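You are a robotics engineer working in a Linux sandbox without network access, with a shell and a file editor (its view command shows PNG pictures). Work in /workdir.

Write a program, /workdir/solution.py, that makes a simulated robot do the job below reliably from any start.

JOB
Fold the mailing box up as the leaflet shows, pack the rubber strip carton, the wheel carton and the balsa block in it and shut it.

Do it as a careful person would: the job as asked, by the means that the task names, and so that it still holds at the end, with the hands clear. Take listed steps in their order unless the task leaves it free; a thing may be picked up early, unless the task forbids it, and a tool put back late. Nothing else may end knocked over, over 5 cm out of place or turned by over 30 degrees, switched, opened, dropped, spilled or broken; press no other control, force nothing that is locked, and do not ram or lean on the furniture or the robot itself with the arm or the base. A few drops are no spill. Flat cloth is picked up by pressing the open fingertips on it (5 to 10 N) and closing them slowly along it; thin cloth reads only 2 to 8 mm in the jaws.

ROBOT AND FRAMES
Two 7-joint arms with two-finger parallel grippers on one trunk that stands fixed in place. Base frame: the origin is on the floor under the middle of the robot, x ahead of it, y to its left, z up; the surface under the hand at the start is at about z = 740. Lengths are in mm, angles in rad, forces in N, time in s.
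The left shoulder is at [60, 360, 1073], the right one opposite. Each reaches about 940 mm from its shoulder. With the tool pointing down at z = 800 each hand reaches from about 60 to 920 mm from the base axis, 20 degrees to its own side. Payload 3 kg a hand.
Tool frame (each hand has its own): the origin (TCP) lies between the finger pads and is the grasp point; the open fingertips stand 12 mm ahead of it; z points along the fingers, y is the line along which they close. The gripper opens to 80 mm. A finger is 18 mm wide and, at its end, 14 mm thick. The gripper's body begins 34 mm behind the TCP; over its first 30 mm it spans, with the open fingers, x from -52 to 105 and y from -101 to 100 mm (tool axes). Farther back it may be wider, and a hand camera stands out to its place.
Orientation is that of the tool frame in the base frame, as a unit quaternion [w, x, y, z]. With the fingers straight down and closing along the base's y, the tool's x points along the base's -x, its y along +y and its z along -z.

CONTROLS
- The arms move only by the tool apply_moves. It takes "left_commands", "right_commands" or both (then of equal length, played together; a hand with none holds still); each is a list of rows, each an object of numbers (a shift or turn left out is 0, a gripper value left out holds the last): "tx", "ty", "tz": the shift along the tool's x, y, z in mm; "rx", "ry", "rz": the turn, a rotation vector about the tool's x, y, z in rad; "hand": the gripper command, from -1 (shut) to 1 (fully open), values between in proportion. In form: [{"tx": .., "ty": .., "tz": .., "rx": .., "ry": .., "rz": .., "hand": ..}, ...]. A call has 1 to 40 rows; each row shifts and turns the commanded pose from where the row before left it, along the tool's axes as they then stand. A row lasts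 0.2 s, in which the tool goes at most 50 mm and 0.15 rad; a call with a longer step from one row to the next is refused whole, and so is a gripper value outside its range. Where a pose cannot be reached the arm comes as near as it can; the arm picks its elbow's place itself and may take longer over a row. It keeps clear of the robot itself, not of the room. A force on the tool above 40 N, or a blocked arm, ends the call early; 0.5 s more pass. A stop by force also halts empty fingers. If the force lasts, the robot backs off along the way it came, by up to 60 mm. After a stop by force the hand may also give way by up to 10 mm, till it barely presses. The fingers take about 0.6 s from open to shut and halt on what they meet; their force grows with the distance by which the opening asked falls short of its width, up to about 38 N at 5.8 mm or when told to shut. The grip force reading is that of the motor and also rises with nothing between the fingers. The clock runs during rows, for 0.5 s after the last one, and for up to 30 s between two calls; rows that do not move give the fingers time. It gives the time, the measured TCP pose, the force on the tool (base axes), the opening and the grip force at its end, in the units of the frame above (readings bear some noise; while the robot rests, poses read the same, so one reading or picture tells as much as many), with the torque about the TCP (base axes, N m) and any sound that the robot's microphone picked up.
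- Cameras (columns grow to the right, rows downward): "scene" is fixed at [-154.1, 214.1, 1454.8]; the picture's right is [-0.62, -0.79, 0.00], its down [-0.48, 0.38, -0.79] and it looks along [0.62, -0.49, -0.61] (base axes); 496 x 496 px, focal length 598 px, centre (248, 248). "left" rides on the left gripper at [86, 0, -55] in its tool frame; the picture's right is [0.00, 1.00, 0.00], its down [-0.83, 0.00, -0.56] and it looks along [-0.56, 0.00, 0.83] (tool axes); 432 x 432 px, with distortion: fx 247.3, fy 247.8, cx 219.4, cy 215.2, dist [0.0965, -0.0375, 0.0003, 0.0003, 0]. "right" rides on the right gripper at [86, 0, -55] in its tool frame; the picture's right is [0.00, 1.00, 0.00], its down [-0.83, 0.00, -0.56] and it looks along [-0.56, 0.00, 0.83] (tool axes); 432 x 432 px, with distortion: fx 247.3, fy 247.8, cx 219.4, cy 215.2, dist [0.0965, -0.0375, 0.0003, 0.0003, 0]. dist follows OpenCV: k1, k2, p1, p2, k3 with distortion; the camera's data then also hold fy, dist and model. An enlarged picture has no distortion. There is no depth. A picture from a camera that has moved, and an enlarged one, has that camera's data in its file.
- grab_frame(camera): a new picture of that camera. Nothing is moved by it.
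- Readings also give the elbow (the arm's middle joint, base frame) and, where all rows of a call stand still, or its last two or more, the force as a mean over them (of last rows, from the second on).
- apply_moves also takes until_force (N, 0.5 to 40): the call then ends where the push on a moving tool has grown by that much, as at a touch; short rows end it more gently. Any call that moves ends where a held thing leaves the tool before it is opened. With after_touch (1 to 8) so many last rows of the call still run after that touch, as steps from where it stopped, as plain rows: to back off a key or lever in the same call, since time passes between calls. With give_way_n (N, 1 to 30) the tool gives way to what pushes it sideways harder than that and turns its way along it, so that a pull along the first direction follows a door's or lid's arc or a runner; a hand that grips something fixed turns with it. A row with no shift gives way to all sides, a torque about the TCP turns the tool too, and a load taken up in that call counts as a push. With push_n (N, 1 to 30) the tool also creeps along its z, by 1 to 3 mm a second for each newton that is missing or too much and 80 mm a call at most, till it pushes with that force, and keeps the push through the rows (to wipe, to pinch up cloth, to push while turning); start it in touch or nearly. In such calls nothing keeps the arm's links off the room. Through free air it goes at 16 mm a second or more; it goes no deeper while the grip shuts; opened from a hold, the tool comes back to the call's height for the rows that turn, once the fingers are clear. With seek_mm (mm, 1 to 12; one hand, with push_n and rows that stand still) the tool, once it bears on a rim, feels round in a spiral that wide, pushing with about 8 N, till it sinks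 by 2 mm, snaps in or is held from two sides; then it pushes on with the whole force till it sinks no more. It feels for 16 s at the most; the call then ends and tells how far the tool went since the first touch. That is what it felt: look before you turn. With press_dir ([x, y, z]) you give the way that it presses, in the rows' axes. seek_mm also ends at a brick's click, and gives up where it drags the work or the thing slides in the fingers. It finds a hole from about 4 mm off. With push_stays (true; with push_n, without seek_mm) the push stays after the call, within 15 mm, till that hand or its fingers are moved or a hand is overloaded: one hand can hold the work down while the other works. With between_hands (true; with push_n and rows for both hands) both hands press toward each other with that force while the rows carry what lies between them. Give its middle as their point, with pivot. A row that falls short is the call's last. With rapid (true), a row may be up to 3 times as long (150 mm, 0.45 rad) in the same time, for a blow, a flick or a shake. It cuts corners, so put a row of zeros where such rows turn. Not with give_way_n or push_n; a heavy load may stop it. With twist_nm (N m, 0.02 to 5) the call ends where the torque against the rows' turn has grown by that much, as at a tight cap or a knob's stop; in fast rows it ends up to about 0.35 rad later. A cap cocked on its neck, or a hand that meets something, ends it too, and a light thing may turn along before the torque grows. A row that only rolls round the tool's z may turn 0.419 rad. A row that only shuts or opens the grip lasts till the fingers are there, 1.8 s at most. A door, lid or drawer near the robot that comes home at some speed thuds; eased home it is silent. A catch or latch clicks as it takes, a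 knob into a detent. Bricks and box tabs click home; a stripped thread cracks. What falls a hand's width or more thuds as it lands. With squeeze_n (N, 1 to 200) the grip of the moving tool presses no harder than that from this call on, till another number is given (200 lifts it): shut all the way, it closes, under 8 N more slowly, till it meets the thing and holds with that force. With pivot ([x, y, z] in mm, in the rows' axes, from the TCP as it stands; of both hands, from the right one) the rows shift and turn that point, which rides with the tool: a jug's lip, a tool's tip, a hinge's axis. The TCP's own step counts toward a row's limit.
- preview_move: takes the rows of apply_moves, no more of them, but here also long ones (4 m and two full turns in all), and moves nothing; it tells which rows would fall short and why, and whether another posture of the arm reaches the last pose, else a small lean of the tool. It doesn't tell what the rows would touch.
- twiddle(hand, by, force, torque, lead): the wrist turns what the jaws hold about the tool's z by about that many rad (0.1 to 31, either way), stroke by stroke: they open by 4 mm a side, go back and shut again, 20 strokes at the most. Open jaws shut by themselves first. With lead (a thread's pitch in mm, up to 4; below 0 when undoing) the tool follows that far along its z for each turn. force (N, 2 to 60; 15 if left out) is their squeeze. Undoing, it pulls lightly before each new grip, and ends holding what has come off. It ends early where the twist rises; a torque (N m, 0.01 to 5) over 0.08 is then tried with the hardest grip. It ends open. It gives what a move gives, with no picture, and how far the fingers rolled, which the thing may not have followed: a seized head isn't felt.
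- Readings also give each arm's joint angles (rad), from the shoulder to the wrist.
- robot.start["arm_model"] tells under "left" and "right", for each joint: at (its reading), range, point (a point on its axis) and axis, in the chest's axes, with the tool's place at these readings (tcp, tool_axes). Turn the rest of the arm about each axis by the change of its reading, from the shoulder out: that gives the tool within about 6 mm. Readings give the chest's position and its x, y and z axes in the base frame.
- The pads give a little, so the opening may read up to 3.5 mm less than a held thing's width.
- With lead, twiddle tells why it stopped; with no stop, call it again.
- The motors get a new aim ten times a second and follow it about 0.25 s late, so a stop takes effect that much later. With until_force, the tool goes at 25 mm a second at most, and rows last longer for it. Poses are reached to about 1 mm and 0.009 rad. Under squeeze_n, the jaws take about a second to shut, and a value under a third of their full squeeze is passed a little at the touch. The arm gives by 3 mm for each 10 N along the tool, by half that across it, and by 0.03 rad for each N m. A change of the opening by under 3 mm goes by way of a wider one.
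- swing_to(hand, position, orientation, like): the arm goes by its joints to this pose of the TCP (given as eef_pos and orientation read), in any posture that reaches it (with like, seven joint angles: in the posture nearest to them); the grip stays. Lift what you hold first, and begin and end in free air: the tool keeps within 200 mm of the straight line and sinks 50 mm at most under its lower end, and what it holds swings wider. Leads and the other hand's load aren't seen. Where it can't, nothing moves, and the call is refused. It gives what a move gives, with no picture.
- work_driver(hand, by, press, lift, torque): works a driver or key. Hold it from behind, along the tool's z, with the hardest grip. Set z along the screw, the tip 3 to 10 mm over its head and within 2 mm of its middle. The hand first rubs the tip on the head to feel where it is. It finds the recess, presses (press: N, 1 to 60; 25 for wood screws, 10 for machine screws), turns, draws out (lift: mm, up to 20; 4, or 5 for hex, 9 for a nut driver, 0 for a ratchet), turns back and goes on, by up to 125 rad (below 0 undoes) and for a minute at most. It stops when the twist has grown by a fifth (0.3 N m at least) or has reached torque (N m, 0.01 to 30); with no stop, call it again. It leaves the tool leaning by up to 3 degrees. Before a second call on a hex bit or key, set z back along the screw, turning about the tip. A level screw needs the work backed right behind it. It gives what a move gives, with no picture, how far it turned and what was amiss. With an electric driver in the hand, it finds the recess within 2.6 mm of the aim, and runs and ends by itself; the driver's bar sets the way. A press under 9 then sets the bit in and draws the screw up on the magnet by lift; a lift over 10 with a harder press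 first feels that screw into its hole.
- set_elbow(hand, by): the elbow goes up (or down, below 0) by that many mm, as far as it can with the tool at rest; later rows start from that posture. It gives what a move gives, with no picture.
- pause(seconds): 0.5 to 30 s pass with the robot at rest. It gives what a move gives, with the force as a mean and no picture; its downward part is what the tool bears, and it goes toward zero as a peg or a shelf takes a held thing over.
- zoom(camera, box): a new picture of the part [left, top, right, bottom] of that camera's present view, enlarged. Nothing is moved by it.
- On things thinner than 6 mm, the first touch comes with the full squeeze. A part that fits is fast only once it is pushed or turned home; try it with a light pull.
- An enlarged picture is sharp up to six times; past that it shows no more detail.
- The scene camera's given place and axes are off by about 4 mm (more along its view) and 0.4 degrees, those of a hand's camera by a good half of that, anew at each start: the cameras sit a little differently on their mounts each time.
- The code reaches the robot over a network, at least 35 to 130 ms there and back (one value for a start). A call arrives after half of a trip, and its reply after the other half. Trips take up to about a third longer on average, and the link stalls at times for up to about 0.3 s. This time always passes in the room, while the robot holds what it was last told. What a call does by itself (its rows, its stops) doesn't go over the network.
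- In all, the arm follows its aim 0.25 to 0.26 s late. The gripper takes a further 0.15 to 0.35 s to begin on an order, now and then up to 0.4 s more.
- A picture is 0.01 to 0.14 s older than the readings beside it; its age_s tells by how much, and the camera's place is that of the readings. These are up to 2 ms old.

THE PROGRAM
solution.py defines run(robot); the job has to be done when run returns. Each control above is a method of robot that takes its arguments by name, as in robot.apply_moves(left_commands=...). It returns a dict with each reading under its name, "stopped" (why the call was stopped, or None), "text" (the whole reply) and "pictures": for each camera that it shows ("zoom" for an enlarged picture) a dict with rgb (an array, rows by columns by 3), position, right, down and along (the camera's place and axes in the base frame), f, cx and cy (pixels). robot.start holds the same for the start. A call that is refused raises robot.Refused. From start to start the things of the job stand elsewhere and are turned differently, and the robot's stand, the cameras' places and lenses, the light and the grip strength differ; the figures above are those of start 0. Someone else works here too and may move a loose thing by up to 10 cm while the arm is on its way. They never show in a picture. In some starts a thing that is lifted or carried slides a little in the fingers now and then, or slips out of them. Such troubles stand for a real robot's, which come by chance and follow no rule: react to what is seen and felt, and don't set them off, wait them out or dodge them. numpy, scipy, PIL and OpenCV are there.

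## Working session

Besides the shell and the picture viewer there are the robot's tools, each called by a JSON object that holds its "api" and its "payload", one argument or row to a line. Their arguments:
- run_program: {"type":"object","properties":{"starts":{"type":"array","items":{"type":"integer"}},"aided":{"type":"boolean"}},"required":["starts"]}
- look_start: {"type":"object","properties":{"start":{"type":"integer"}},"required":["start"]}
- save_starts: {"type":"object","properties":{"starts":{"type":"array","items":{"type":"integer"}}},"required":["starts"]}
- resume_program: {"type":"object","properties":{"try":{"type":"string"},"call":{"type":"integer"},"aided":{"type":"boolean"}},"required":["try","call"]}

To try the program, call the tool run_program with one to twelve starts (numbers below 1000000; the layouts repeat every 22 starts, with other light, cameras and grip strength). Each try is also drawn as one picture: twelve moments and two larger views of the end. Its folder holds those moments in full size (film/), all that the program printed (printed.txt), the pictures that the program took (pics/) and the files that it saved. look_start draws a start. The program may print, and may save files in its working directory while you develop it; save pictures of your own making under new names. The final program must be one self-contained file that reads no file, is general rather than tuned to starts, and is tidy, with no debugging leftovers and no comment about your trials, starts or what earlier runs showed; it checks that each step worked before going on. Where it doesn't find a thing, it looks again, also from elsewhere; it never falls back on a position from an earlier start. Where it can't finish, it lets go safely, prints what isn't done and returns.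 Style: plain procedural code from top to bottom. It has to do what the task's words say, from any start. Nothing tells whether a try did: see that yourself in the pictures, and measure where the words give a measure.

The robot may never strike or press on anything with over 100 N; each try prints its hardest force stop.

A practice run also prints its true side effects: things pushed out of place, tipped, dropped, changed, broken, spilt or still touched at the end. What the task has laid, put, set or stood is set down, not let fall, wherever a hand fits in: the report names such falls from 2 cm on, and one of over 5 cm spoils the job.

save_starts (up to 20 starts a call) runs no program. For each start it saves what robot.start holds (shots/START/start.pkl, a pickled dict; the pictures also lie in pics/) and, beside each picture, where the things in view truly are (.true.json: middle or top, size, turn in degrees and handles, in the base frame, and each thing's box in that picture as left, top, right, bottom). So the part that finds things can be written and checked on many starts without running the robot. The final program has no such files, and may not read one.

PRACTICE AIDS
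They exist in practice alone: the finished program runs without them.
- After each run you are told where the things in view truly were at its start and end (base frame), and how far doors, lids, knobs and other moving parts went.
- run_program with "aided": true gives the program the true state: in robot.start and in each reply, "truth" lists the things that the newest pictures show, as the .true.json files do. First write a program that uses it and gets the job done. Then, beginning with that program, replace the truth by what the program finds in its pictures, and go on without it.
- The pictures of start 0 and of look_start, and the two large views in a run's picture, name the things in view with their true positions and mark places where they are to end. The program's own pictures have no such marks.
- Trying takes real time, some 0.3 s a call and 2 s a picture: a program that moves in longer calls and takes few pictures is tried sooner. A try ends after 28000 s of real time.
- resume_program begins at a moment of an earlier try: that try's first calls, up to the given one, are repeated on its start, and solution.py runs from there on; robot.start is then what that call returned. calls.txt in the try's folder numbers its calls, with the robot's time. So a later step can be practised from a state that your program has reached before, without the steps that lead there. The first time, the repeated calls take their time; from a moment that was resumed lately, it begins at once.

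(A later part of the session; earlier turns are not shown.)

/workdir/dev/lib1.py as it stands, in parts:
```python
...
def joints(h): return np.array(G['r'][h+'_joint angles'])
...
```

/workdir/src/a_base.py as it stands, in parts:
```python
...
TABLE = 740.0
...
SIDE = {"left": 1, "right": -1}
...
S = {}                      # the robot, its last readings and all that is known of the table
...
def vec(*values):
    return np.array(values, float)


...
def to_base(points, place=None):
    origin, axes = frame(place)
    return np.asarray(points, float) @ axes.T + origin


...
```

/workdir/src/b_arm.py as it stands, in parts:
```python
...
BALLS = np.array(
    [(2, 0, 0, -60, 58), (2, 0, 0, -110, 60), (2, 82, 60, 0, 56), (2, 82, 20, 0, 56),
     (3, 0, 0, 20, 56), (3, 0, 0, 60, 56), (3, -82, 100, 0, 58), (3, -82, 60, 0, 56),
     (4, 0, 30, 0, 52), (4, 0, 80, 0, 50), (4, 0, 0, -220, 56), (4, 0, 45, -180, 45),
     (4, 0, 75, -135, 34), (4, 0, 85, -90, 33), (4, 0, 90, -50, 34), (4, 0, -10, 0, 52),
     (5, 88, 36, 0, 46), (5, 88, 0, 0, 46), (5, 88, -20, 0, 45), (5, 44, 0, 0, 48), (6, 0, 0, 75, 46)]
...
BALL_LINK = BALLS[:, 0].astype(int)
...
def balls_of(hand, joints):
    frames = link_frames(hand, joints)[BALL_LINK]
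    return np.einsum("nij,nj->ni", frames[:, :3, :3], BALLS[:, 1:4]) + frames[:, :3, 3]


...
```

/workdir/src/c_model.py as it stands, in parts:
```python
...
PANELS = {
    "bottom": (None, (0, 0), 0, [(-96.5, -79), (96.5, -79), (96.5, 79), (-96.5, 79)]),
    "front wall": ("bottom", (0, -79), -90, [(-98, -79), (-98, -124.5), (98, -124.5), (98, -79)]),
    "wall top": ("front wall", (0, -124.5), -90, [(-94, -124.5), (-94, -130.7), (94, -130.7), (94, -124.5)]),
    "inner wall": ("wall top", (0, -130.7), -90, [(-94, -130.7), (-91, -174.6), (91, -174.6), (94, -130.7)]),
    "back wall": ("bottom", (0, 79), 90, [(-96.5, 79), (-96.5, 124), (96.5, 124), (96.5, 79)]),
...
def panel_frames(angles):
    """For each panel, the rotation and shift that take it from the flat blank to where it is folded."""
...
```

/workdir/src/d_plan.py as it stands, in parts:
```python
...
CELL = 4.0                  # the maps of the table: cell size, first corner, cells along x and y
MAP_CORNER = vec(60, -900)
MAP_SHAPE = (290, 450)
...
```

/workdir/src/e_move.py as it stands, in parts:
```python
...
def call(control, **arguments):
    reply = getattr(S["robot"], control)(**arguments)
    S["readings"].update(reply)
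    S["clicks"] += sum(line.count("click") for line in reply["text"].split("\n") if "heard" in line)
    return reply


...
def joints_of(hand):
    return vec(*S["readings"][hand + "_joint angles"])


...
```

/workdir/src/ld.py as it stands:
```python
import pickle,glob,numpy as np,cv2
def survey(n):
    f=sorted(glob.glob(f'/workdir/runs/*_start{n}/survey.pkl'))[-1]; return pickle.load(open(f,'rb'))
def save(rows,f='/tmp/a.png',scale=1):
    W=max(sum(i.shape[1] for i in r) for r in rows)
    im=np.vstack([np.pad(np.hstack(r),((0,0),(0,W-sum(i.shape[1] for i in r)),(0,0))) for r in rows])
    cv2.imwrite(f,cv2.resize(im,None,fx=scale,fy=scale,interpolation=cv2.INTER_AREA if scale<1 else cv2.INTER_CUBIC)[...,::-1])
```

{"api": "run_program", "payload": {
  "starts": [1,2,3,4,5,6,7,8,10,11],
  "aided": true
}}

```text
start 1: the program ran to its end; ended at 29 s after 17 calls; force stops 0; side effects: none; picture: runs/044_start1/film.png
truly, at the start (base frame, mm): mailing box middle [621.0, 83.0, 741.0], turned 15.0 degrees; rubber strip carton middle [818.0, -62.0, 754.0], turned 15.0 degrees; mailing box inside top [620.0, 85.0, 743.0], turned 15.0 degrees; wheel carton middle [897.0, -212.0, 753.0], turned -26.0 degrees; balsa block middle [766.0, -232.0, 752.0], turned 70.0 degrees; mailing box lid middle [568.0, 275.0, 741.0], turned to 0.0 degrees (shut 90.0, open 0.0); mailing box right lid wing middle [672.0, 306.0, 741.0], turned to 0.0 degrees (shut 90.0, open 0.0); mailing box back wall middle [594.0, 182.0, 741.0], turned to -0.0 degrees (shut 90.0, open 0.0); mailing box right back ear middle [708.0, 213.0, 741.0], turned to 0.0 degrees (shut 90.0, open 0.0); box leaflet middle [812.0, 371.0, 873.0], turned -50.0 degrees; mailing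 box lid flap middle [543.0, 363.0, 741.0], turned to 0.0 degrees (shut 90.0, open 0.0); mailing box left lid wing middle [462.0, 248.0, 741.0], turned to 0.0 degrees (shut 90.0, open 0.0); mailing box right side middle [736.0, 115.0, 741.0], turned to 0.0 degrees (shut 90.0, open 0.0); mailing box left back ear middle [479.0, 149.0, 741.0], turned to 0.0 degrees (shut 90.0, open 0.0); mailing box left front ear middle [534.0, -49.0, 741.0], turned to -0.0 degrees (shut 90.0, open 0.0); mailing box left side middle [506.0, 52.0, 741.0], turned to 0.0 degrees (shut 90.0, open 0.0)
truly, at the end (base frame, mm): mailing box middle [621.0, 83.0, 741.0], turned 15.0 degrees; rubber strip carton middle [818.0, -62.0, 754.0], turned 15.0 degrees; mailing box inside top [620.0, 85.0, 743.0], turned 15.0 degrees; wheel carton middle [897.0, -212.0, 753.0], turned -26.0 degrees; balsa block middle [766.0, -232.0, 752.0], turned 70.0 degrees; fuselage middle [349.0, 632.0, 797.0], turned -45.0 degrees; wing strut middle [460.0, 582.0, 775.0], turned -45.0 degrees; wing strut middle [486.0, 556.0, 775.0], turned -45.0 degrees; tail fin middle [515.0, 535.0, 770.0], turned -45.0 degrees; mailing box inner wall middle [662.0, -64.0, 741.0], turned to 0.0 degrees (shut 90.0, open 0.0); wing pylon middle [422.0, 532.0, 756.0], turned -45.0 degrees; propeller unit middle [397.0, 467.0, 771.0], turned -45.0 degrees; mailing box wall top middle [655.0, -40.0, 741.0], turned to -0.0 degrees (shut 90.0, open 0.0); mailing box left front ear middle [534.0, -49.0, 741.0], turned to -0.0 degrees (shut 90.0, open 0.0); thumb nut middle [462.0, 493.0, 751.0], turned 135.0 degrees; mailing box front wall middle [648.0, -15.0, 741.0], turned to -0.0 degrees (shut 90.0, open 0.0)
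truly, parts that move: mailing box lid turns from 90 (shut) to 0 (open) degrees: 0 at the start, 0 to 0 on the way, 0 at the end; mailing box right lid wing turns from 90 (shut) to 0 (open) degrees: 0 at the start, 0 to 0 on the way, 0 at the end; mailing box back wall turns from 90 (shut) to 0 (open) degrees: -0 at the start, -0 to -0 on the way, -0 at the end; mailing box right back ear turns from 90 (shut) to 0 (open) degrees: 0 at the start, 0 to 0 on the way, 0 at the end; mailing box lid flap turns from 90 (shut) to 0 (open) degrees: 0 at the start, 0 to 0 on the way, 0 at the end; mailing box left lid wing turns from 90 (shut) to 0 (open) degrees: 0 at the start, 0 to 0 on the way, 0 at the end; mailing box right side turns from 90 (shut) to 0 (open) degrees: 0 at the start, 0 to 0 on the way, 0 at the end; mailing box left back ear turns from 90 (shut) to 0 (open) degrees: 0 at the start, 0 to 0 on the way, 0 at the end
t 29.2

start 2: the program ran to its end; ended at 29 s after 16 calls; force stops 0; side effects: none; picture: runs/044_start2/film.png
truly, at the start (base frame, mm): mailing box middle [524.0, 206.0, 741.0], turned 15.0 degrees; rubber strip carton middle [699.0, -30.0, 754.0], turned 109.0 degrees; mailing box inside top [523.0, 208.0, 743.0], turned 15.0 degrees; wheel carton middle [518.0, -177.0, 753.0], turned -87.0 degrees; balsa block middle [470.0, -57.0, 752.0], turned -93.0 degrees; mailing box back wall middle [498.0, 305.0, 741.0], turned to -0.0 degrees (shut 90.0, open 0.0); mailing box left back ear middle [383.0, 275.0, 741.0], turned to 0.0 degrees (shut 90.0, open 0.0); mailing box left side middle [408.0, 177.0, 741.0], turned to 0.0 degrees (shut 90.0, open 0.0); mailing box lid middle [474.0, 398.0, 741.0], turned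 to 0.0 degrees (shut 90.0, open 0.0); mailing box left lid wing middle [367.0, 374.0, 741.0], turned to 0.0 degrees (shut 90.0, open 0.0); polishing cloth middle [493.0, -311.0, 754.0], its own corners [[381.0, -238.0, 755.0], [408.0, -325.0, 741.0], [607.0, -332.0, 741.0], [552.0, -223.0, 741.0]], 38% lying open; mailing box right back ear middle [613.0, 334.0, 741.0], turned to 0.0 degrees (shut 90.0, open 0.0); mailing box inner wall middle [562.0, 58.0, 741.0], turned to 0.0 degrees (shut 90.0, open 0.0); mailing box right side middle [639.0, 236.0, 741.0], turned to 0.0 degrees (shut 90.0, open 0.0); mailing box right lid wing middle [579.0, 429.0, 741.0], turned to 0.0 degrees (shut 90.0, open 0.0); mailing box front wall middle [549.0, 108.0, 741.0], turned to -0.0 degrees (shut 90.0, open 0.0)
truly, at the end (base frame, mm): mailing box middle [524.0, 206.0, 741.0], turned 15.0 degrees; rubber strip carton middle [699.0, -30.0, 754.0], turned 109.0 degrees; mailing box inside top [523.0, 208.0, 743.0], turned 15.0 degrees; wheel carton middle [518.0, -177.0, 753.0], turned -87.0 degrees; balsa block middle [470.0, -57.0, 752.0], turned -93.0 degrees; mailing box inner wall middle [562.0, 58.0, 741.0], turned to 0.0 degrees (shut 90.0, open 0.0); mailing box wall top middle [556.0, 83.0, 741.0], turned to -0.0 degrees (shut 90.0, open 0.0); mailing box left front ear middle [434.0, 76.0, 741.0], turned to -0.0 degrees (shut 90.0, open 0.0); mailing box front wall middle [549.0, 108.0, 741.0], turned to -0.0 degrees (shut 90.0, open 0.0); mailing box lid flap middle [451.0, 487.0, 741.0], turned to 0.0 degrees (shut 90.0, open 0.0); propeller unit middle [661.0, 650.0, 771.0], turned -90.0 degrees; mailing box right front ear middle [665.0, 135.0, 741.0], turned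 to -0.0 degrees (shut 90.0, open 0.0); mailing box left side middle [408.0, 177.0, 741.0], turned to 0.0 degrees (shut 90.0, open 0.0); mailing box lid middle [474.0, 398.0, 741.0], turned to 0.0 degrees (shut 90.0, open 0.0); mailing box right lid wing middle [579.0, 429.0, 741.0], turned to 0.0 degrees (shut 90.0, open 0.0); polishing cloth middle [493.0, -311.0, 754.0], its own corners [[381.0, -238.0, 755.0], [408.0, -325.0, 741.0], [607.0, -332.0, 741.0], [552.0, -223.0, 741.0]], 38% lying open
truly, parts that move: mailing box back wall turns from 90 (shut) to 0 (open) degrees: -0 at the start, -0 to -0 on the way, -0 at the end; mailing box left back ear turns from 90 (shut) to 0 (open) degrees: 0 at the start, 0 to 0 on the way, 0 at the end; mailing box left side turns from 90 (shut) to 0 (open) degrees: 0 at the start, 0 to 0 on the way, 0 at the end; mailing box lid turns from 90 (shut) to 0 (open) degrees: 0 at the start, 0 to 0 on the way, 0 at the end; mailing box left lid wing turns from 90 (shut) to 0 (open) degrees: 0 at the start, 0 to 0 on the way, 0 at the end; mailing box right back ear turns from 90 (shut) to 0 (open) degrees: 0 at the start, 0 to 0 on the way, 0 at the end; mailing box inner wall turns from 90 (shut) to 0 (open) degrees: 0 at the start, 0 to 0 on the way, 0 at the end; mailing box right side turns from 90 (shut) to 0 (open) degrees: 0 at the start, 0 to 0 on the way, 0 at the end
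t 28.9

start 3: the program ran to its end; ended at 31 s after 17 calls; force stops 0; side effects: none; picture: runs/044_start3/film.png
truly, at the start (base frame, mm): mailing box middle [547.0, 98.0, 741.0], turned 34.0 degrees; rubber strip carton middle [710.0, -109.0, 754.0], turned 88.0 degrees; mailing box inside top [546.0, 100.0, 743.0], turned 34.0 degrees; wheel carton middle [553.0, -148.0, 753.0], turned -106.0 degrees; balsa block middle [416.0, -88.0, 752.0], turned -142.0 degrees; polishing cloth middle [493.0, -311.0, 754.0], its own corners [[381.0, -238.0, 755.0], [408.0, -325.0, 741.0], [607.0, -332.0, 741.0], [552.0, -223.0, 741.0]], 38% lying open; mailing box back wall middle [489.0, 182.0, 741.0], turned to -0.0 degrees (shut 90.0, open 0.0); mailing box right back ear middle [588.0, 249.0, 741.0], turned to 0.0 degrees (shut 90.0, open 0.0); mailing box right side middle [645.0, 165.0, 741.0], turned to 0.0 degrees (shut 90.0, open 0.0); mailing box lid middle [435.0, 262.0, 741.0], turned to -0.0 degrees (shut 90.0, open 0.0); mailing box right lid wing middle [523.0, 326.0, 741.0], turned to 0.0 degrees (shut 90.0, open 0.0); mailing box front wall middle [604.0, 14.0, 741.0], turned to -0.0 degrees (shut 90.0, open 0.0); mailing box right front ear middle [704.0, 79.0, 741.0], turned to -0.0 degrees (shut 90.0, open 0.0); mailing box left back ear middle [392.0, 114.0, 741.0], turned to 0.0 degrees (shut 90.0, open 0.0); mailing box left side middle [449.0, 31.0, 741.0], turned to 0.0 degrees (shut 90.0, open 0.0); mailing box wall top middle [619.0, -7.0, 741.0], turned to -0.0 degrees (shut 90.0, open 0.0)
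truly, at the end (base frame, mm): mailing box middle [547.0, 98.0, 741.0], turned 34.0 degrees; rubber strip carton middle [710.0, -109.0, 754.0], turned 88.0 degrees; mailing box inside top [546.0, 100.0, 743.0], turned 34.0 degrees; wheel carton middle [553.0, -148.0, 753.0], turned -106.0 degrees; balsa block middle [416.0, -88.0, 752.0], turned -142.0 degrees; mailing box inner wall middle [633.0, -28.0, 741.0], turned to 0.0 degrees (shut 90.0, open 0.0); mailing box wall top middle [619.0, -7.0, 741.0], turned to -0.0 degrees (shut 90.0, open 0.0); mailing box left front ear middle [508.0, -55.0, 741.0], turned to -0.0 degrees (shut 90.0, open 0.0); mailing box front wall middle [604.0, 14.0, 741.0], turned to -0.0 degrees (shut 90.0, open 0.0); polishing cloth middle [493.0, -311.0, 754.0], its own corners [[381.0, -238.0, 755.0], [408.0, -325.0, 741.0], [607.0, -332.0, 741.0], [552.0, -223.0, 741.0]], 38% lying open; propeller unit middle [661.0, 650.0, 771.0], turned -90.0 degrees; mailing box right front ear middle [704.0, 79.0, 741.0], turned to -0.0 degrees (shut 90.0, open 0.0); mailing box left side middle [449.0, 31.0, 741.0], turned to 0.0 degrees (shut 90.0, open 0.0)
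truly, parts that move: mailing box back wall turns from 90 (shut) to 0 (open) degrees: -0 at the start, -0 to -0 on the way, -0 at the end; mailing box right back ear turns from 90 (shut) to 0 (open) degrees: 0 at the start, 0 to 0 on the way, 0 at the end; mailing box right side turns from 90 (shut) to 0 (open) degrees: 0 at the start, 0 to 0 on the way, 0 at the end; mailing box lid turns from 90 (shut) to 0 (open) degrees: -0 at the start, -0 to -0 on the way, -0 at the end; mailing box right lid wing turns from 90 (shut) to 0 (open) degrees: 0 at the start, 0 to 0 on the way, 0 at the end; mailing box front wall turns from 90 (shut) to 0 (open) degrees: -0 at the start, -0 to -0 on the way, -0 at the end; mailing box right front ear turns from 90 (shut) to 0 (open) degrees: -0 at the start, -0 to -0 on the way, -0 at the end; mailing box left back ear turns from 90 (shut) to 0 (open) degrees: 0 at the start, 0 to 0 on the way, 0 at the end
t 31.0

start 4: the program ran to its end; ended at 30 s after 18 calls; force stops 0; side effects: none; picture: runs/044_start4/film.png
truly, at the start (base frame, mm): mailing box middle [387.0, -299.0, 741.0], turned 9.0 degrees; rubber strip carton middle [518.0, -603.0, 754.0], turned 160.0 degrees; mailing box inside top [386.0, -297.0, 743.0], turned 9.0 degrees; wheel carton middle [345.0, -527.0, 753.0], turned -77.0 degrees; balsa block middle [335.0, -656.0, 752.0], turned 127.0 degrees; mailing box right lid wing middle [464.0, -83.0, 741.0], turned to 0.0 degrees (shut 90.0, open 0.0); mailing box inner wall middle [410.0, -450.0, 741.0], turned to 0.0 degrees (shut 90.0, open 0.0); mailing box wall top middle [406.0, -425.0, 741.0], turned to -0.0 degrees (shut 90.0, open 0.0); mailing box front wall middle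 [402.0, -400.0, 741.0], turned to -0.0 degrees (shut 90.0, open 0.0); mailing box right back ear middle [489.0, -181.0, 741.0], turned to 0.0 degrees (shut 90.0, open 0.0); mailing box lid middle [356.0, -103.0, 741.0], turned to 0.0 degrees (shut 90.0, open 0.0); mailing box lid flap middle [342.0, -12.0, 741.0], turned to 0.0 degrees (shut 90.0, open 0.0); mailing box left front ear middle [285.0, -420.0, 741.0], turned to -0.0 degrees (shut 90.0, open 0.0); mailing box right front ear middle [520.0, -384.0, 741.0], turned to -0.0 degrees (shut 90.0, open 0.0); propeller unit middle [561.0, 150.0, 771.0], turned -90.0 degrees; mailing box back wall middle [371.0, -198.0, 741.0], turned to -0.0 degrees (shut 90.0, open 0.0)
truly, at the end (base frame, mm): mailing box middle [387.0, -299.0, 741.0], turned 9.0 degrees; rubber strip carton middle [518.0, -603.0, 754.0], turned 160.0 degrees; mailing box inside top [386.0, -297.0, 743.0], turned 9.0 degrees; wheel carton middle [345.0, -527.0, 753.0], turned -77.0 degrees; balsa block middle [335.0, -656.0, 752.0], turned 127.0 degrees; mailing box inner wall middle [410.0, -450.0, 741.0], turned to 0.0 degrees (shut 90.0, open 0.0); mailing box wall top middle [406.0, -425.0, 741.0], turned to -0.0 degrees (shut 90.0, open 0.0); mailing box right front ear middle [520.0, -384.0, 741.0], turned to -0.0 degrees (shut 90.0, open 0.0); mailing box front wall middle [402.0, -400.0, 741.0], turned to -0.0 degrees (shut 90.0, open 0.0); mailing box left front ear middle [285.0, -420.0, 741.0], turned to -0.0 degrees (shut 90.0, open 0.0); mailing box right side middle [504.0, -281.0, 741.0], turned to 0.0 degrees (shut 90.0, open 0.0)
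truly, parts that move: mailing box right lid wing turns from 90 (shut) to 0 (open) degrees: 0 at the start, 0 to 0 on the way, 0 at the end; mailing box inner wall turns from 90 (shut) to 0 (open) degrees: 0 at the start, 0 to 0 on the way, 0 at the end; mailing box wall top turns from 90 (shut) to 0 (open) degrees: -0 at the start, -0 to -0 on the way, -0 at the end; mailing box front wall turns from 90 (shut) to 0 (open) degrees: -0 at the start, -0 to -0 on the way, -0 at the end; mailing box right back ear turns from 90 (shut) to 0 (open) degrees: 0 at the start, 0 to 0 on the way, 0 at the end; mailing box lid turns from 90 (shut) to 0 (open) degrees: 0 at the start, 0 to 0 on the way, 0 at the end; mailing box lid flap turns from 90 (shut) to 0 (open) degrees: 0 at the start, 0 to 0 on the way, 0 at the end; mailing box left front ear turns from 90 (shut) to 0 (open) degrees: -0 at the start, -0 to -0 on the way, -0 at the end
t 30.2

start 5: the program ran to its end; ended at 33 s after 18 calls; force stops 0; side effects: none; picture: runs/044_start5/film.png
truly, at the start (base frame, mm): mailing box middle [510.0, 196.0, 741.0], turned -17.0 degrees; rubber strip carton middle [663.0, -158.0, 754.0], turned 25.0 degrees; mailing box inside top [510.0, 198.0, 743.0], turned -17.0 degrees; wheel carton middle [496.0, -127.0, 753.0], turned -176.0 degrees; balsa block middle [625.0, -51.0, 752.0], turned 170.0 degrees; mailing box back wall middle [539.0, 294.0, 741.0], turned to -0.0 degrees (shut 90.0, open 0.0); mailing box right back ear middle [653.0, 259.0, 741.0], turned to 0.0 degrees (shut 90.0, open 0.0); mailing box lid middle [567.0, 386.0, 741.0], turned to 0.0 degrees (shut 90.0, open 0.0); mailing box right lid wing middle [672.0, 357.0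, 741.0], turned to 0.0 degrees (shut 90.0, open 0.0); mailing box right side middle [624.0, 162.0, 741.0], turned to 0.0 degrees (shut 90.0, open 0.0); polishing cloth middle [493.0, -311.0, 754.0], its own corners [[381.0, -238.0, 755.0], [408.0, -325.0, 741.0], [607.0, -332.0, 741.0], [552.0, -223.0, 741.0]], 38% lying open; mailing box left back ear middle [425.0, 327.0, 741.0], turned to 0.0 degrees (shut 90.0, open 0.0); mailing box left lid wing middle [463.0, 420.0, 741.0], turned to 0.0 degrees (shut 90.0, open 0.0); mailing box lid flap middle [593.0, 474.0, 741.0], turned to 0.0 degrees (shut 90.0, open 0.0); mailing box left side middle [396.0, 231.0, 741.0], turned to 0.0 degrees (shut 90.0, open 0.0); mailing box front wall middle [480.0, 99.0, 741.0], turned to -0.0 degrees (shut 90.0, open 0.0)
truly, at the end (base frame, mm): mailing box middle [510.0, 196.0, 741.0], turned -17.0 degrees; rubber strip carton middle [663.0, -158.0, 754.0], turned 25.0 degrees; mailing box inside top [510.0, 198.0, 743.0], turned -17.0 degrees; wheel carton middle [496.0, -127.0, 753.0], turned -176.0 degrees; balsa block middle [625.0, -51.0, 752.0], turned 170.0 degrees; mailing box inner wall middle [465.0, 50.0, 741.0], turned to 0.0 degrees (shut 90.0, open 0.0); mailing box wall top middle [473.0, 74.0, 741.0], turned to -0.0 degrees (shut 90.0, open 0.0); mailing box left front ear middle [366.0, 131.0, 741.0], turned to -0.0 degrees (shut 90.0, open 0.0); mailing box front wall middle [480.0, 99.0, 741.0], turned to -0.0 degrees (shut 90.0, open 0.0); propeller unit middle [661.0, 650.0, 771.0], turned -90.0 degrees; mailing box right front ear middle [594.0, 62.0, 741.0], turned to -0.0 degrees (shut 90.0, open 0.0); mailing box left lid wing middle [463.0, 420.0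, 741.0], turned to 0.0 degrees (shut 90.0, open 0.0); mailing box lid flap middle [593.0, 474.0, 741.0], turned to 0.0 degrees (shut 90.0, open 0.0); mailing box left side middle [396.0, 231.0, 741.0], turned to 0.0 degrees (shut 90.0, open 0.0)
truly, parts that move: mailing box back wall turns from 90 (shut) to 0 (open) degrees: -0 at the start, -0 to -0 on the way, -0 at the end; mailing box right back ear turns from 90 (shut) to 0 (open) degrees: 0 at the start, 0 to 0 on the way, 0 at the end; mailing box lid turns from 90 (shut) to 0 (open) degrees: 0 at the start, 0 to 0 on the way, 0 at the end; mailing box right lid wing turns from 90 (shut) to 0 (open) degrees: 0 at the start, 0 to 0 on the way, 0 at the end; mailing box right side turns from 90 (shut) to 0 (open) degrees: 0 at the start, 0 to 0 on the way, 0 at the end; mailing box left back ear turns from 90 (shut) to 0 (open) degrees: 0 at the start, 0 to 0 on the way, 0 at the end; mailing box left lid wing turns from 90 (shut) to 0 (open) degrees: 0 at the start, 0 to 0 on the way, 0 at the end; mailing box lid flap turns from 90 (shut) to 0 (open) degrees: 0 at the start, 0 to 0 on the way, 0 at the end
t 32.6

start 6: the program ran to its end; ended at 30 s after 17 calls; force stops 0; side effects: none; picture: runs/044_start6/film.png
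truly, at the start (base frame, mm): mailing box middle [459.0, -314.0, 741.0], turned 6.0 degrees; rubber strip carton middle [416.0, -618.0, 754.0], turned -166.0 degrees; mailing box inside top [459.0, -312.0, 743.0], turned 6.0 degrees; wheel carton middle [324.0, -628.0, 753.0], turned -174.0 degrees; balsa block middle [573.0, -593.0, 752.0], turned 42.0 degrees; mailing box inner wall middle [476.0, -466.0, 741.0], turned to 0.0 degrees (shut 90.0, open 0.0); mailing box left front ear middle [352.0, -430.0, 741.0], turned to -0.0 degrees (shut 90.0, open 0.0); mailing box wall top middle [473.0, -441.0, 741.0], turned to 0.0 degrees (shut 90.0, open 0.0); mailing box front wall middle [470.0, -415.0, 741.0], turned to -0.0 degrees (shut 90.0, open 0.0); mailing box lid flap middle [429.0, -25.0, 741.0], turned to 0.0 degrees (shut 90.0, open 0.0); mailing box lid middle [438.0, -117.0, 741.0], turned to 0.0 degrees (shut 90.0, open 0.0); mailing box left lid wing middle [329.0, -125.0, 741.0], turned to 0.0 degrees (shut 90.0, open 0.0); mailing box left side middle [341.0, -326.0, 741.0], turned to 0.0 degrees (shut 90.0, open 0.0); mailing box right lid wing middle [547.0, -102.0, 741.0], turned to 0.0 degrees (shut 90.0, open 0.0); mailing box right front ear middle [589.0, -405.0, 741.0], turned to -0.0 degrees (shut 90.0, open 0.0); propeller unit middle [561.0, 100.0, 771.0], turned -90.0 degrees
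truly, at the end (base frame, mm): mailing box middle [459.0, -314.0, 741.0], turned 6.0 degrees; rubber strip carton middle [416.0, -618.0, 754.0], turned -166.0 degrees; mailing box inside top [459.0, -312.0, 743.0], turned 6.0 degrees; wheel carton middle [324.0, -628.0, 753.0], turned -174.0 degrees; balsa block middle [573.0, -593.0, 752.0], turned 42.0 degrees; mailing box inner wall middle [476.0, -466.0, 741.0], turned to 0.0 degrees (shut 90.0, open 0.0); mailing box wall top middle [473.0, -441.0, 741.0], turned to 0.0 degrees (shut 90.0, open 0.0); mailing box right front ear middle [589.0, -405.0, 741.0], turned to -0.0 degrees (shut 90.0, open 0.0); mailing box front wall middle [470.0, -415.0, 741.0], turned to -0.0 degrees (shut 90.0, open 0.0); mailing box left front ear middle [352.0, -430.0, 741.0], turned to -0.0 degrees (shut 90.0, open 0.0); box leaflet middle [782.0, -321.0, 873.0], turned -88.0 degrees; mailing box right side middle [578.0, -301.0, 741.0], turned to 0.0 degrees (shut 90.0, open 0.0)
truly, parts that move: mailing box inner wall turns from 90 (shut) to 0 (open) degrees: 0 at the start, 0 to 0 on the way, 0 at the end; mailing box left front ear turns from 90 (shut) to 0 (open) degrees: -0 at the start, -0 to -0 on the way, -0 at the end; mailing box wall top turns from 90 (shut) to 0 (open) degrees: 0 at the start, 0 to 0 on the way, 0 at the end; mailing box front wall turns from 90 (shut) to 0 (open) degrees: -0 at the start, -0 to -0 on the way, -0 at the end; mailing box lid flap turns from 90 (shut) to 0 (open) degrees: 0 at the start, 0 to 0 on the way, 0 at the end; mailing box lid turns from 90 (shut) to 0 (open) degrees: 0 at the start, 0 to 0 on the way, 0 at the end; mailing box left lid wing turns from 90 (shut) to 0 (open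) degrees: 0 at the start, 0 to 0 on the way, 0 at the end; mailing box left side turns from 90 (shut) to 0 (open) degrees: 0 at the start, 0 to 0 on the way, 0 at the end
t 30.2

start 7: the program ran to its end; ended at 28 s after 16 calls; force stops 0; side effects: none; picture: runs/044_start7/film.png
truly, at the start (base frame, mm): mailing box middle [571.0, 80.0, 741.0], turned 27.0 degrees; rubber strip carton middle [788.0, 122.0, 754.0], turned -59.0 degrees; mailing box inside top [570.0, 81.0, 743.0], turned 27.0 degrees; wheel carton middle [846.0, -42.0, 753.0], turned 134.0 degrees; balsa block middle [753.0, -106.0, 752.0], turned 84.0 degrees; mailing box lid middle [480.0, 256.0, 741.0], turned to 0.0 degrees (shut 90.0, open 0.0); mailing box lid flap middle [438.0, 338.0, 741.0], turned to 0.0 degrees (shut 90.0, open 0.0); mailing box left lid wing middle [382.0, 209.0, 741.0], turned to 0.0 degrees (shut 90.0, open 0.0); mailing box inner wall middle [641.0, -56.0, 741.0], turned to 0.0 degrees (shut 90.0, open 0.0); mailing box back wall middle [525.0, 170.0, 741.0], turned to -0.0 degrees (shut 90.0, open 0.0); mailing box wall top middle [630.0, -33.0, 741.0], turned to -0.0 degrees (shut 90.0, open 0.0); mailing box right lid wing middle [576.0, 309.0, 741.0], turned to 0.0 degrees (shut 90.0, open 0.0); mailing box left back ear middle [419.0, 115.0, 741.0], turned to 0.0 degrees (shut 90.0, open 0.0); mailing box left front ear middle [513.0, -67.0, 741.0], turned to -0.0 degrees (shut 90.0, open 0.0); mailing box front wall middle [618.0, -10.0, 741.0], turned to -0.0 degrees (shut 90.0, open 0.0); mailing box right back ear middle [630.0, 224.0, 741.0], turned to 0.0 degrees (shut 90.0, open 0.0)
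truly, at the end (base frame, mm): mailing box middle [571.0, 80.0, 741.0], turned 27.0 degrees; rubber strip carton middle [788.0, 122.0, 754.0], turned -59.0 degrees; mailing box inside top [570.0, 81.0, 743.0], turned 27.0 degrees; wheel carton middle [846.0, -42.0, 753.0], turned 134.0 degrees; balsa block middle [753.0, -106.0, 752.0], turned 84.0 degrees; tail fin middle [444.0, 605.0, 770.0], turned -45.0 degrees; mailing box inner wall middle [641.0, -56.0, 741.0], turned to 0.0 degrees (shut 90.0, open 0.0); thumb nut middle [391.0, 564.0, 751.0], turned 135.0 degrees; propeller unit middle [326.0, 538.0, 771.0], turned -45.0 degrees; wing pylon middle [351.0, 603.0, 756.0], turned -45.0 degrees; mailing box wall top middle [630.0, -33.0, 741.0], turned to -0.0 degrees (shut 90.0, open 0.0); mailing box left front ear middle [513.0, -67.0, 741.0], turned to -0.0 degrees (shut 90.0, open 0.0); mailing box front wall middle [618.0, -10.0, 741.0], turned to -0.0 degrees (shut 90.0, open 0.0); mailing box right front ear middle [725.0, 42.0, 741.0], turned to -0.0 degrees (shut 90.0, open 0.0); mailing box left side middle [465.0, 25.0, 741.0], turned to 0.0 degrees (shut 90.0, open 0.0); polishing cloth middle [887.0, -260.0, 754.0], its own corners [[756.0, -287.0, 755.0], [836.0, -330.0, 741.0], [983.0, -194.0, 741.0], [866.0, -156.0, 741.0]], 38% lying open
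truly, parts that move: mailing box lid turns from 90 (shut) to 0 (open) degrees: 0 at the start, 0 to 0 on the way, 0 at the end; mailing box lid flap turns from 90 (shut) to 0 (open) degrees: 0 at the start, 0 to 0 on the way, 0 at the end; mailing box left lid wing turns from 90 (shut) to 0 (open) degrees: 0 at the start, 0 to 0 on the way, 0 at the end; mailing box inner wall turns from 90 (shut) to 0 (open) degrees: 0 at the start, 0 to 0 on the way, 0 at the end; mailing box back wall turns from 90 (shut) to 0 (open) degrees: -0 at the start, -0 to -0 on the way, -0 at the end; mailing box wall top turns from 90 (shut) to 0 (open) degrees: -0 at the start, -0 to -0 on the way, -0 at the end; mailing box right lid wing turns from 90 (shut) to 0 (open) degrees: 0 at the start, 0 to 0 on the way, 0 at the end; mailing box left back ear turns from 90 (shut) to 0 (open) degrees: 0 at the start, 0 to 0 on the way, 0 at the end
t 27.8

start 8: the program ran to its end; ended at 29 s after 17 calls; force stops 0; side effects: none; picture: runs/044_start8/film.png
truly, at the start (base frame, mm): mailing box middle [570.0, 191.0, 741.0], turned 15.0 degrees; rubber strip carton middle [450.0, -222.0, 754.0], turned 86.0 degrees; mailing box inside top [570.0, 193.0, 743.0], turned 15.0 degrees; wheel carton middle [640.0, -182.0, 753.0], turned -121.0 degrees; balsa block middle [498.0, -122.0, 752.0], turned -174.0 degrees; mailing box back wall middle [545.0, 290.0, 741.0], turned to -0.0 degrees (shut 90.0, open 0.0); mailing box front wall middle [596.0, 93.0, 741.0], turned to -0.0 degrees (shut 90.0, open 0.0); mailing box left side middle [455.0, 161.0, 741.0], turned to 0.0 degrees (shut 90.0, open 0.0); mailing box right side middle [686.0, 221.0, 741.0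], turned to 0.0 degrees (shut 90.0, open 0.0); mailing box left back ear middle [430.0, 259.0, 741.0], turned to 0.0 degrees (shut 90.0, open 0.0); mailing box right back ear middle [660.0, 319.0, 741.0], turned to 0.0 degrees (shut 90.0, open 0.0); mailing box wall top middle [603.0, 68.0, 741.0], turned to -0.0 degrees (shut 90.0, open 0.0); mailing box left front ear middle [481.0, 60.0, 741.0], turned to -0.0 degrees (shut 90.0, open 0.0); mailing box right front ear middle [712.0, 120.0, 741.0], turned to -0.0 degrees (shut 90.0, open 0.0); mailing box inner wall middle [609.0, 43.0, 741.0], turned to 0.0 degrees (shut 90.0, open 0.0); mailing box lid middle [521.0, 383.0, 741.0], turned to 0.0 degrees (shut 90.0, open 0.0)
truly, at the end (base frame, mm): mailing box middle [570.0, 191.0, 741.0], turned 15.0 degrees; rubber strip carton middle [450.0, -222.0, 754.0], turned 86.0 degrees; mailing box inside top [570.0, 193.0, 743.0], turned 15.0 degrees; wheel carton middle [640.0, -182.0, 753.0], turned -121.0 degrees; balsa block middle [498.0, -122.0, 752.0], turned -174.0 degrees; mailing box inner wall middle [609.0, 43.0, 741.0], turned to 0.0 degrees (shut 90.0, open 0.0); mailing box wall top middle [603.0, 68.0, 741.0], turned to -0.0 degrees (shut 90.0, open 0.0); mailing box left front ear middle [481.0, 60.0, 741.0], turned to -0.0 degrees (shut 90.0, open 0.0); mailing box front wall middle [596.0, 93.0, 741.0], turned to -0.0 degrees (shut 90.0, open 0.0); mailing box lid flap middle [497.0, 472.0, 741.0], turned to 0.0 degrees (shut 90.0, open 0.0); mailing box right front ear middle [712.0, 120.0, 741.0], turned to -0.0 degrees (shut 90.0, open 0.0); mailing box left side middle [455.0, 161.0, 741.0], turned to 0.0 degrees (shut 90.0, open 0.0);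 mailing box lid middle [521.0, 383.0, 741.0], turned to 0.0 degrees (shut 90.0, open 0.0)
truly, parts that move: mailing box back wall turns from 90 (shut) to 0 (open) degrees: -0 at the start, -0 to -0 on the way, -0 at the end; mailing box front wall turns from 90 (shut) to 0 (open) degrees: -0 at the start, -0 to -0 on the way, -0 at the end; mailing box left side turns from 90 (shut) to 0 (open) degrees: 0 at the start, 0 to 0 on the way, 0 at the end; mailing box right side turns from 90 (shut) to 0 (open) degrees: 0 at the start, 0 to 0 on the way, 0 at the end; mailing box left back ear turns from 90 (shut) to 0 (open) degrees: 0 at the start, 0 to 0 on the way, 0 at the end; mailing box right back ear turns from 90 (shut) to 0 (open) degrees: 0 at the start, 0 to 0 on the way, 0 at the end; mailing box wall top turns from 90 (shut) to 0 (open) degrees: -0 at the start, -0 to -0 on the way, -0 at the end; mailing box left front ear turns from 90 (shut) to 0 (open) degrees: -0 at the start, -0 to -0 on the way, -0 at the end
t 28.6

start 10: the program ran to its end; ended at 31 s after 17 calls; force stops 0; side effects: none; picture: runs/044_start10/film.png
truly, at the start (base frame, mm): mailing box middle [545.0, -247.0, 741.0], turned 6.0 degrees; rubber strip carton middle [636.0, -514.0, 754.0], turned -114.0 degrees; mailing box inside top [545.0, -245.0, 743.0], turned 6.0 degrees; wheel carton middle [530.0, -509.0, 753.0], turned 99.0 degrees; balsa block middle [429.0, -513.0, 752.0], turned -158.0 degrees; mailing box lid middle [525.0, -49.0, 741.0], turned to 0.0 degrees (shut 90.0, open 0.0); mailing box right lid wing middle [634.0, -36.0, 741.0], turned to 0.0 degrees (shut 90.0, open 0.0); mailing box lid flap middle [516.0, 42.0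, 741.0], turned to 0.0 degrees (shut 90.0, open 0.0); mailing box left front ear middle [437.0, -362.0, 741.0], turned to -0.0 degrees (shut 90.0, open 0.0); mailing box back wall middle [535.0, -145.0, 741.0], turned to -0.0 degrees (shut 90.0, open 0.0); mailing box right back ear middle [653.0, -134.0, 741.0], turned to 0.0 degrees (shut 90.0, open 0.0); mailing box inner wall middle [560.0, -399.0, 741.0], turned to 0.0 degrees (shut 90.0, open 0.0); mailing box left lid wing middle [417.0, -57.0, 741.0], turned to 0.0 degrees (shut 90.0, open 0.0); mailing box wall top middle [558.0, -374.0, 741.0], turned to -0.0 degrees (shut 90.0, open 0.0); mailing box front wall middle [555.0, -348.0, 741.0], turned to -0.0 degrees (shut 90.0, open 0.0); mailing box left back ear middle [417.0, -158.0, 741.0], turned to 0.0 degrees (shut 90.0, open 0.0)
truly, at the end (base frame, mm): mailing box middle [545.0, -247.0, 741.0], turned 6.0 degrees; rubber strip carton middle [636.0, -514.0, 754.0], turned -114.0 degrees; mailing box inside top [545.0, -245.0, 743.0], turned 6.0 degrees; wheel carton middle [530.0, -509.0, 753.0], turned 99.0 degrees; balsa block middle [429.0, -513.0, 752.0], turned -158.0 degrees; mailing box inner wall middle [560.0, -399.0, 741.0], turned to 0.0 degrees (shut 90.0, open 0.0); mailing box wall top middle [558.0, -374.0, 741.0], turned to -0.0 degrees (shut 90.0, open 0.0); mailing box left front ear middle [437.0, -362.0, 741.0], turned to -0.0 degrees (shut 90.0, open 0.0); mailing box front wall middle [555.0, -348.0, 741.0], turned to -0.0 degrees (shut 90.0, open 0.0); mailing box right front ear middle [674.0, -339.0, 741.0], turned to -0.0 degrees (shut 90.0, open 0.0); mailing box left side middle [426.0, -258.0, 741.0], turned to 0.0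 degrees (shut 90.0, open 0.0); box leaflet middle [819.0, -329.0, 873.0], turned -87.0 degrees; polishing cloth middle [443.0, -761.0, 754.0], its own corners [[332.0, -688.0, 755.0], [358.0, -775.0, 741.0], [558.0, -782.0, 741.0], [502.0, -673.0, 741.0]], 38% lying open
truly, parts that move: mailing box lid turns from 90 (shut) to 0 (open) degrees: 0 at the start, 0 to 0 on the way, 0 at the end; mailing box right lid wing turns from 90 (shut) to 0 (open) degrees: 0 at the start, 0 to 0 on the way, 0 at the end; mailing box lid flap turns from 90 (shut) to 0 (open) degrees: 0 at the start, 0 to 0 on the way, 0 at the end; mailing box left front ear turns from 90 (shut) to 0 (open) degrees: -0 at the start, -0 to -0 on the way, -0 at the end; mailing box back wall turns from 90 (shut) to 0 (open) degrees: -0 at the start, -0 to -0 on the way, -0 at the end; mailing box right back ear turns from 90 (shut) to 0 (open) degrees: 0 at the start, 0 to 0 on the way, 0 at the end; mailing box inner wall turns from 90 (shut) to 0 (open) degrees: 0 at the start, 0 to 0 on the way, 0 at the end; mailing box left lid wing turns from 90 (shut) to 0 (open) degrees: 0 at the start, 0 to 0 on the way, 0 at the end
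t 30.6

start 11: the program ran to its end; ended at 29 s after 17 calls; force stops 0; side effects: none; picture: runs/044_start11/film.png
truly, at the start (base frame, mm): mailing box middle [481.0, 175.0, 741.0], turned -1.0 degrees; rubber strip carton middle [535.0, -68.0, 754.0], turned -123.0 degrees; mailing box inside top [481.0, 177.0, 743.0], turned -1.0 degrees; wheel carton middle [304.0, -21.0, 753.0], turned 162.0 degrees; balsa block middle [542.0, -167.0, 752.0], turned 14.0 degrees; mailing box back wall middle [483.0, 277.0, 741.0], turned to -0.0 degrees (shut 90.0, open 0.0); mailing box lid middle [485.0, 373.0, 741.0], turned to 0.0 degrees (shut 90.0, open 0.0); mailing box right back ear middle [602.0, 274.0, 741.0], turned to 0.0 degrees (shut 90.0, open 0.0); mailing box right lid wing middle [594.0, 374.0, 741.0], turned to 0.0 degrees (shut 90.0, open 0.0); polishing cloth middle [393.0, -311.0, 754.0], its own corners [[281.0, -238.0, 755.0], [308.0, -325.0, 741.0], [507.0, -332.0, 741.0], [452.0, -223.0, 741.0]], 38% lying open; mailing box inner wall middle [477.0, 22.0, 741.0], turned to 0.0 degrees (shut 90.0, open 0.0); mailing box left back ear middle [364.0, 279.0, 741.0], turned to 0.0 degrees (shut 90.0, open 0.0); mailing box left lid wing middle [376.0, 378.0, 741.0], turned to 0.0 degrees (shut 90.0, open 0.0); mailing box lid flap middle [487.0, 465.0, 741.0], turned to 0.0 degrees (shut 90.0, open 0.0); mailing box wall top middle [478.0, 47.0, 741.0], turned to -0.0 degrees (shut 90.0, open 0.0); mailing box right side middle [600.0, 173.0, 741.0], turned to 0.0 degrees (shut 90.0, open 0.0)
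truly, at the end (base frame, mm): mailing box middle [481.0, 175.0, 741.0], turned -1.0 degrees; rubber strip carton middle [535.0, -68.0, 754.0], turned -123.0 degrees; mailing box inside top [481.0, 177.0, 743.0], turned -1.0 degrees; wheel carton middle [304.0, -21.0, 753.0], turned 162.0 degrees; balsa block middle [542.0, -167.0, 752.0], turned 14.0 degrees; mailing box inner wall middle [477.0, 22.0, 741.0], turned to 0.0 degrees (shut 90.0, open 0.0); propeller unit middle [561.0, 650.0, 771.0], turned -90.0 degrees; mailing box wall top middle [478.0, 47.0, 741.0], turned to -0.0 degrees (shut 90.0, open 0.0); mailing box left front ear middle [360.0, 73.0, 741.0], turned to -0.0 degrees (shut 90.0, open 0.0); mailing box front wall middle [479.0, 73.0, 741.0], turned to -0.0 degrees (shut 90.0, open 0.0); mailing box lid flap middle [487.0, 465.0, 741.0], turned to 0.0 degrees (shut 90.0, open 0.0); thumb nut middle [625.0, 622.0, 751.0], turned 90.0 degrees; wing pylon middle [625.0, 678.0, 756.0], turned -90.0 degrees; mailing box right front ear middle [597.0, 68.0, 741.0], turned to -0.0 degrees (shut 90.0, open 0.0); wing strut middle [687.0, 650.0, 775.0], turned -90.0 degrees; mailing box left side middle [362.0, 178.0, 741.0], turned to 0.0 degrees (shut 90.0, open 0.0)
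truly, parts that move: mailing box back wall turns from 90 (shut) to 0 (open) degrees: -0 at the start, -0 to -0 on the way, -0 at the end; mailing box lid turns from 90 (shut) to 0 (open) degrees: 0 at the start, 0 to 0 on the way, 0 at the end; mailing box right back ear turns from 90 (shut) to 0 (open) degrees: 0 at the start, 0 to 0 on the way, 0 at the end; mailing box right lid wing turns from 90 (shut) to 0 (open) degrees: 0 at the start, 0 to 0 on the way, 0 at the end; mailing box inner wall turns from 90 (shut) to 0 (open) degrees: 0 at the start, 0 to 0 on the way, 0 at the end; mailing box left back ear turns from 90 (shut) to 0 (open) degrees: 0 at the start, 0 to 0 on the way, 0 at the end; mailing box left lid wing turns from 90 (shut) to 0 (open) degrees: 0 at the start, 0 to 0 on the way, 0 at the end; mailing box lid flap turns from 90 (shut) to 0 (open) degrees: 0 at the start, 0 to 0 on the way, 0 at the end
t 29.3
```

```bash
cd /workdir/src; cat > f_see.py <<'E'

# ---------------------------------------------------------------- pictures

def prepare(picture, hand, joints):
    """Adds what the searches need: colours relative to the table's wood, and the arms that may hide things."""
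    rgb = cv2.GaussianBlur(picture["rgb"].astype(np.float32), (0, 0), 0.6)
    red, green, blue = np.moveaxis(np.log(rgb + 8), 2, 0)
    colours = np.dstack([red - blue, green - (red + blue) / 2, green])      # warmth, greenness, brightness
    woody = colours[(colours[..., 0] > 0.25) & (colours[..., 0] < 0.8) & (abs(colours[..., 1] - 0.05) < 0.1)]
    wood = vec(0.5, 0.06, 5.1)
    if len(woody) > 2000:
        wood = np.median(woody[woody[:, 1] + 0.1 * woody[:, 2] > np.percentile(woody[:, 1] + 0.1 * woody[:, 2], 55)], 0)
    arms = [np.c_[balls_of(arm, joints[arm]), BALLS[:, 4] + 6][BALL_LINK < (6 if arm == hand else 8)] for arm in SIDE]
    return dict(picture, hand=hand, rgb=rgb, colours=(colours - wood).astype(np.float32), arms=np.vstack(arms),
                axes=np.column_stack([picture["right"], picture["down"], picture["along"]]))


def take_picture(hand):
    return prepare(call("grab_frame", camera=hand)["pictures"][hand], hand, {arm: joints_of(arm) for arm in SIDE})


def project(picture, points, mount=None):
    """Pixels of points in the base frame, allowing for how the camera sits on its mount."""
    mount = S["mounts"][picture["hand"]] if mount is None else mount
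    rays = ((points - picture["position"]) @ picture["axes"] - mount[:3]) @ Rotation.from_rotvec(mount[3:], degrees=True).as_matrix()
    x, y = np.clip(np.moveaxis(rays[..., :2] / np.maximum(rays[..., 2:], 1), -1, 0), -1.2, 1.2)
    k1, k2, p1, p2, k3 = picture["dist"]
    r2 = x * x + y * y
    grown = 1 + r2 * (k1 + r2 * (k2 + r2 * k3))
    return np.stack([picture["cx"] + picture["f"] * (x * grown + 2 * p1 * x * y + p2 * (r2 + 2 * x * x)),
                     picture["cy"] + picture["fy"] * (y * grown + p1 * (r2 + 2 * y * y) + 2 * p2 * x * y)], -1)


def in_view(picture, points):
    """Which points the picture shows above its own fingers and past the arms."""
    pixels = project(picture, points)
    shown = (pixels.min(-1) > 3) & (pixels[..., 0] < picture["rgb"].shape[1] - 4) & (pixels[..., 1] < picture["cy"] + 0.23 * picture["fy"])
    rays = points - picture["position"]
    length = np.linalg.norm(rays, axis=-1)
    for ball in picture["arms"]:
        centre = ball[:3] - picture["position"]
        along = rays @ centre / length
        shown &= (centre @ centre - along ** 2 > ball[3] ** 2) | (along < 0) | (along > length + ball[3])
    return shown


def sample(image, pixels):
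    pixels = pixels.astype(np.float32)
    return cv2.remap(image, pixels[..., 0], pixels[..., 1], cv2.INTER_LINEAR, borderMode=cv2.BORDER_REPLICATE)


def grid_points(corner, shape, cell, height):
    x, y = np.meshgrid(corner[0] + cell * np.arange(shape[0]), corner[1] + cell * np.arange(shape[1]), indexing="ij")
    return np.dstack([x, y, np.full(shape, TABLE + height)])


def from_above(picture, points):
    """The picture's colours at a grid of points, and which of them it shows."""
    return sample(picture["colours"], project(picture, points)), in_view(picture, points)


def is_card(colours):
    return (colours[..., 0] < -0.22) & (colours[..., 0] > -0.75) & (abs(colours[..., 1] + 0.06) < 0.09) & (colours[..., 2] > -0.35)


def is_wood(colours):
    return (abs(colours[..., 0]) < 0.17) & (abs(colours[..., 1]) < 0.04) & (abs(colours[..., 2] + 0.15) < 0.45)


def to_cells(points):
    """Map cells of points, as OpenCV draws them."""
    return np.round((points[..., 1::-1] - MAP_CORNER[::-1]) / CELL).astype(np.int32)


def draw_box(place):
    """The map cells under the box as it is folded now."""
    drawn = np.zeros(MAP_SHAPE, np.uint8)
    for name, (rotation, shift) in panel_frames(S["angles"]).items():
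        corners = np.c_[PANELS[name][3], np.zeros(len(PANELS[name][3]))] @ rotation.T + shift
        cv2.fillPoly(drawn, [to_cells(to_base(corners, place))], 1)
    return drawn


def grown(mask, by):
    size = 2 * int(abs(by) / CELL) + 1
    return (cv2.dilate if by > 0 else cv2.erode)(mask.astype(np.uint8), cv2.getStructuringElement(cv2.MORPH_ELLIPSE, (size, size)))

E
cat > vt.py <<'E'
from ld import *
ns=globals()
for f in 'a_base b_arm c_model d_plan e_move f_see g_find'.split():
    try: exec(open(f'/workdir/src/{f}.py').read(),ns)
    except FileNotFoundError: pass
np.set_printoptions(precision=2,suppress=True,linewidth=170)
LAY=sorted(int(f.split('_start')[1].split('/')[0]) for f in glob.glob('/workdir/runs/*/survey.pkl')); LAY=sorted(set(LAY))
def load(n):
    d=survey(n); S.update(mounts={h:np.zeros(6) for h in SIDE},angles={k:0.0 for k in PANELS},things={},box=None)
    t=d['T']['mailing box']; d['box']=vec(*t['centre'][:2],t['yaw'])
    d['P']=[prepare(p,p['hand'],p['joints']) for p in d['pics']]; return d
E
cat > /tmp/t3.py <<'E'
import sys; sys.path.insert(0,'/workdir/src')
exec(open('/workdir/src/vt.py').read())
rows=[]; G=grid_points(MAP_CORNER,MAP_SHAPE,CELL,0)
for n in LAY:
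    d=load(n); w=np.zeros(MAP_SHAPE); c=w.copy(); s=w.copy(); rgb=np.zeros(MAP_SHAPE+(3,))
    for p in d['P']:
        col,ok=from_above(p,G); w+=is_wood(col)&ok; c+=is_card(col)&ok; s+=ok; rgb+=sample(p['rgb'],project(p,G))*ok[...,None]
    s1=np.maximum(s,1)
    im=np.dstack([w/s1*255,c/s1*255,(s==0)*120]).astype(np.uint8)
    rows.append(np.vstack([(rgb/s1[...,None]).astype(np.uint8)[::-1,::-1][20:270],im[::-1,::-1][20:270]]))
save([rows[0:4],rows[4:8],rows[9:13]])
E
python /tmp/t3.py
```

```text
(no output)
```

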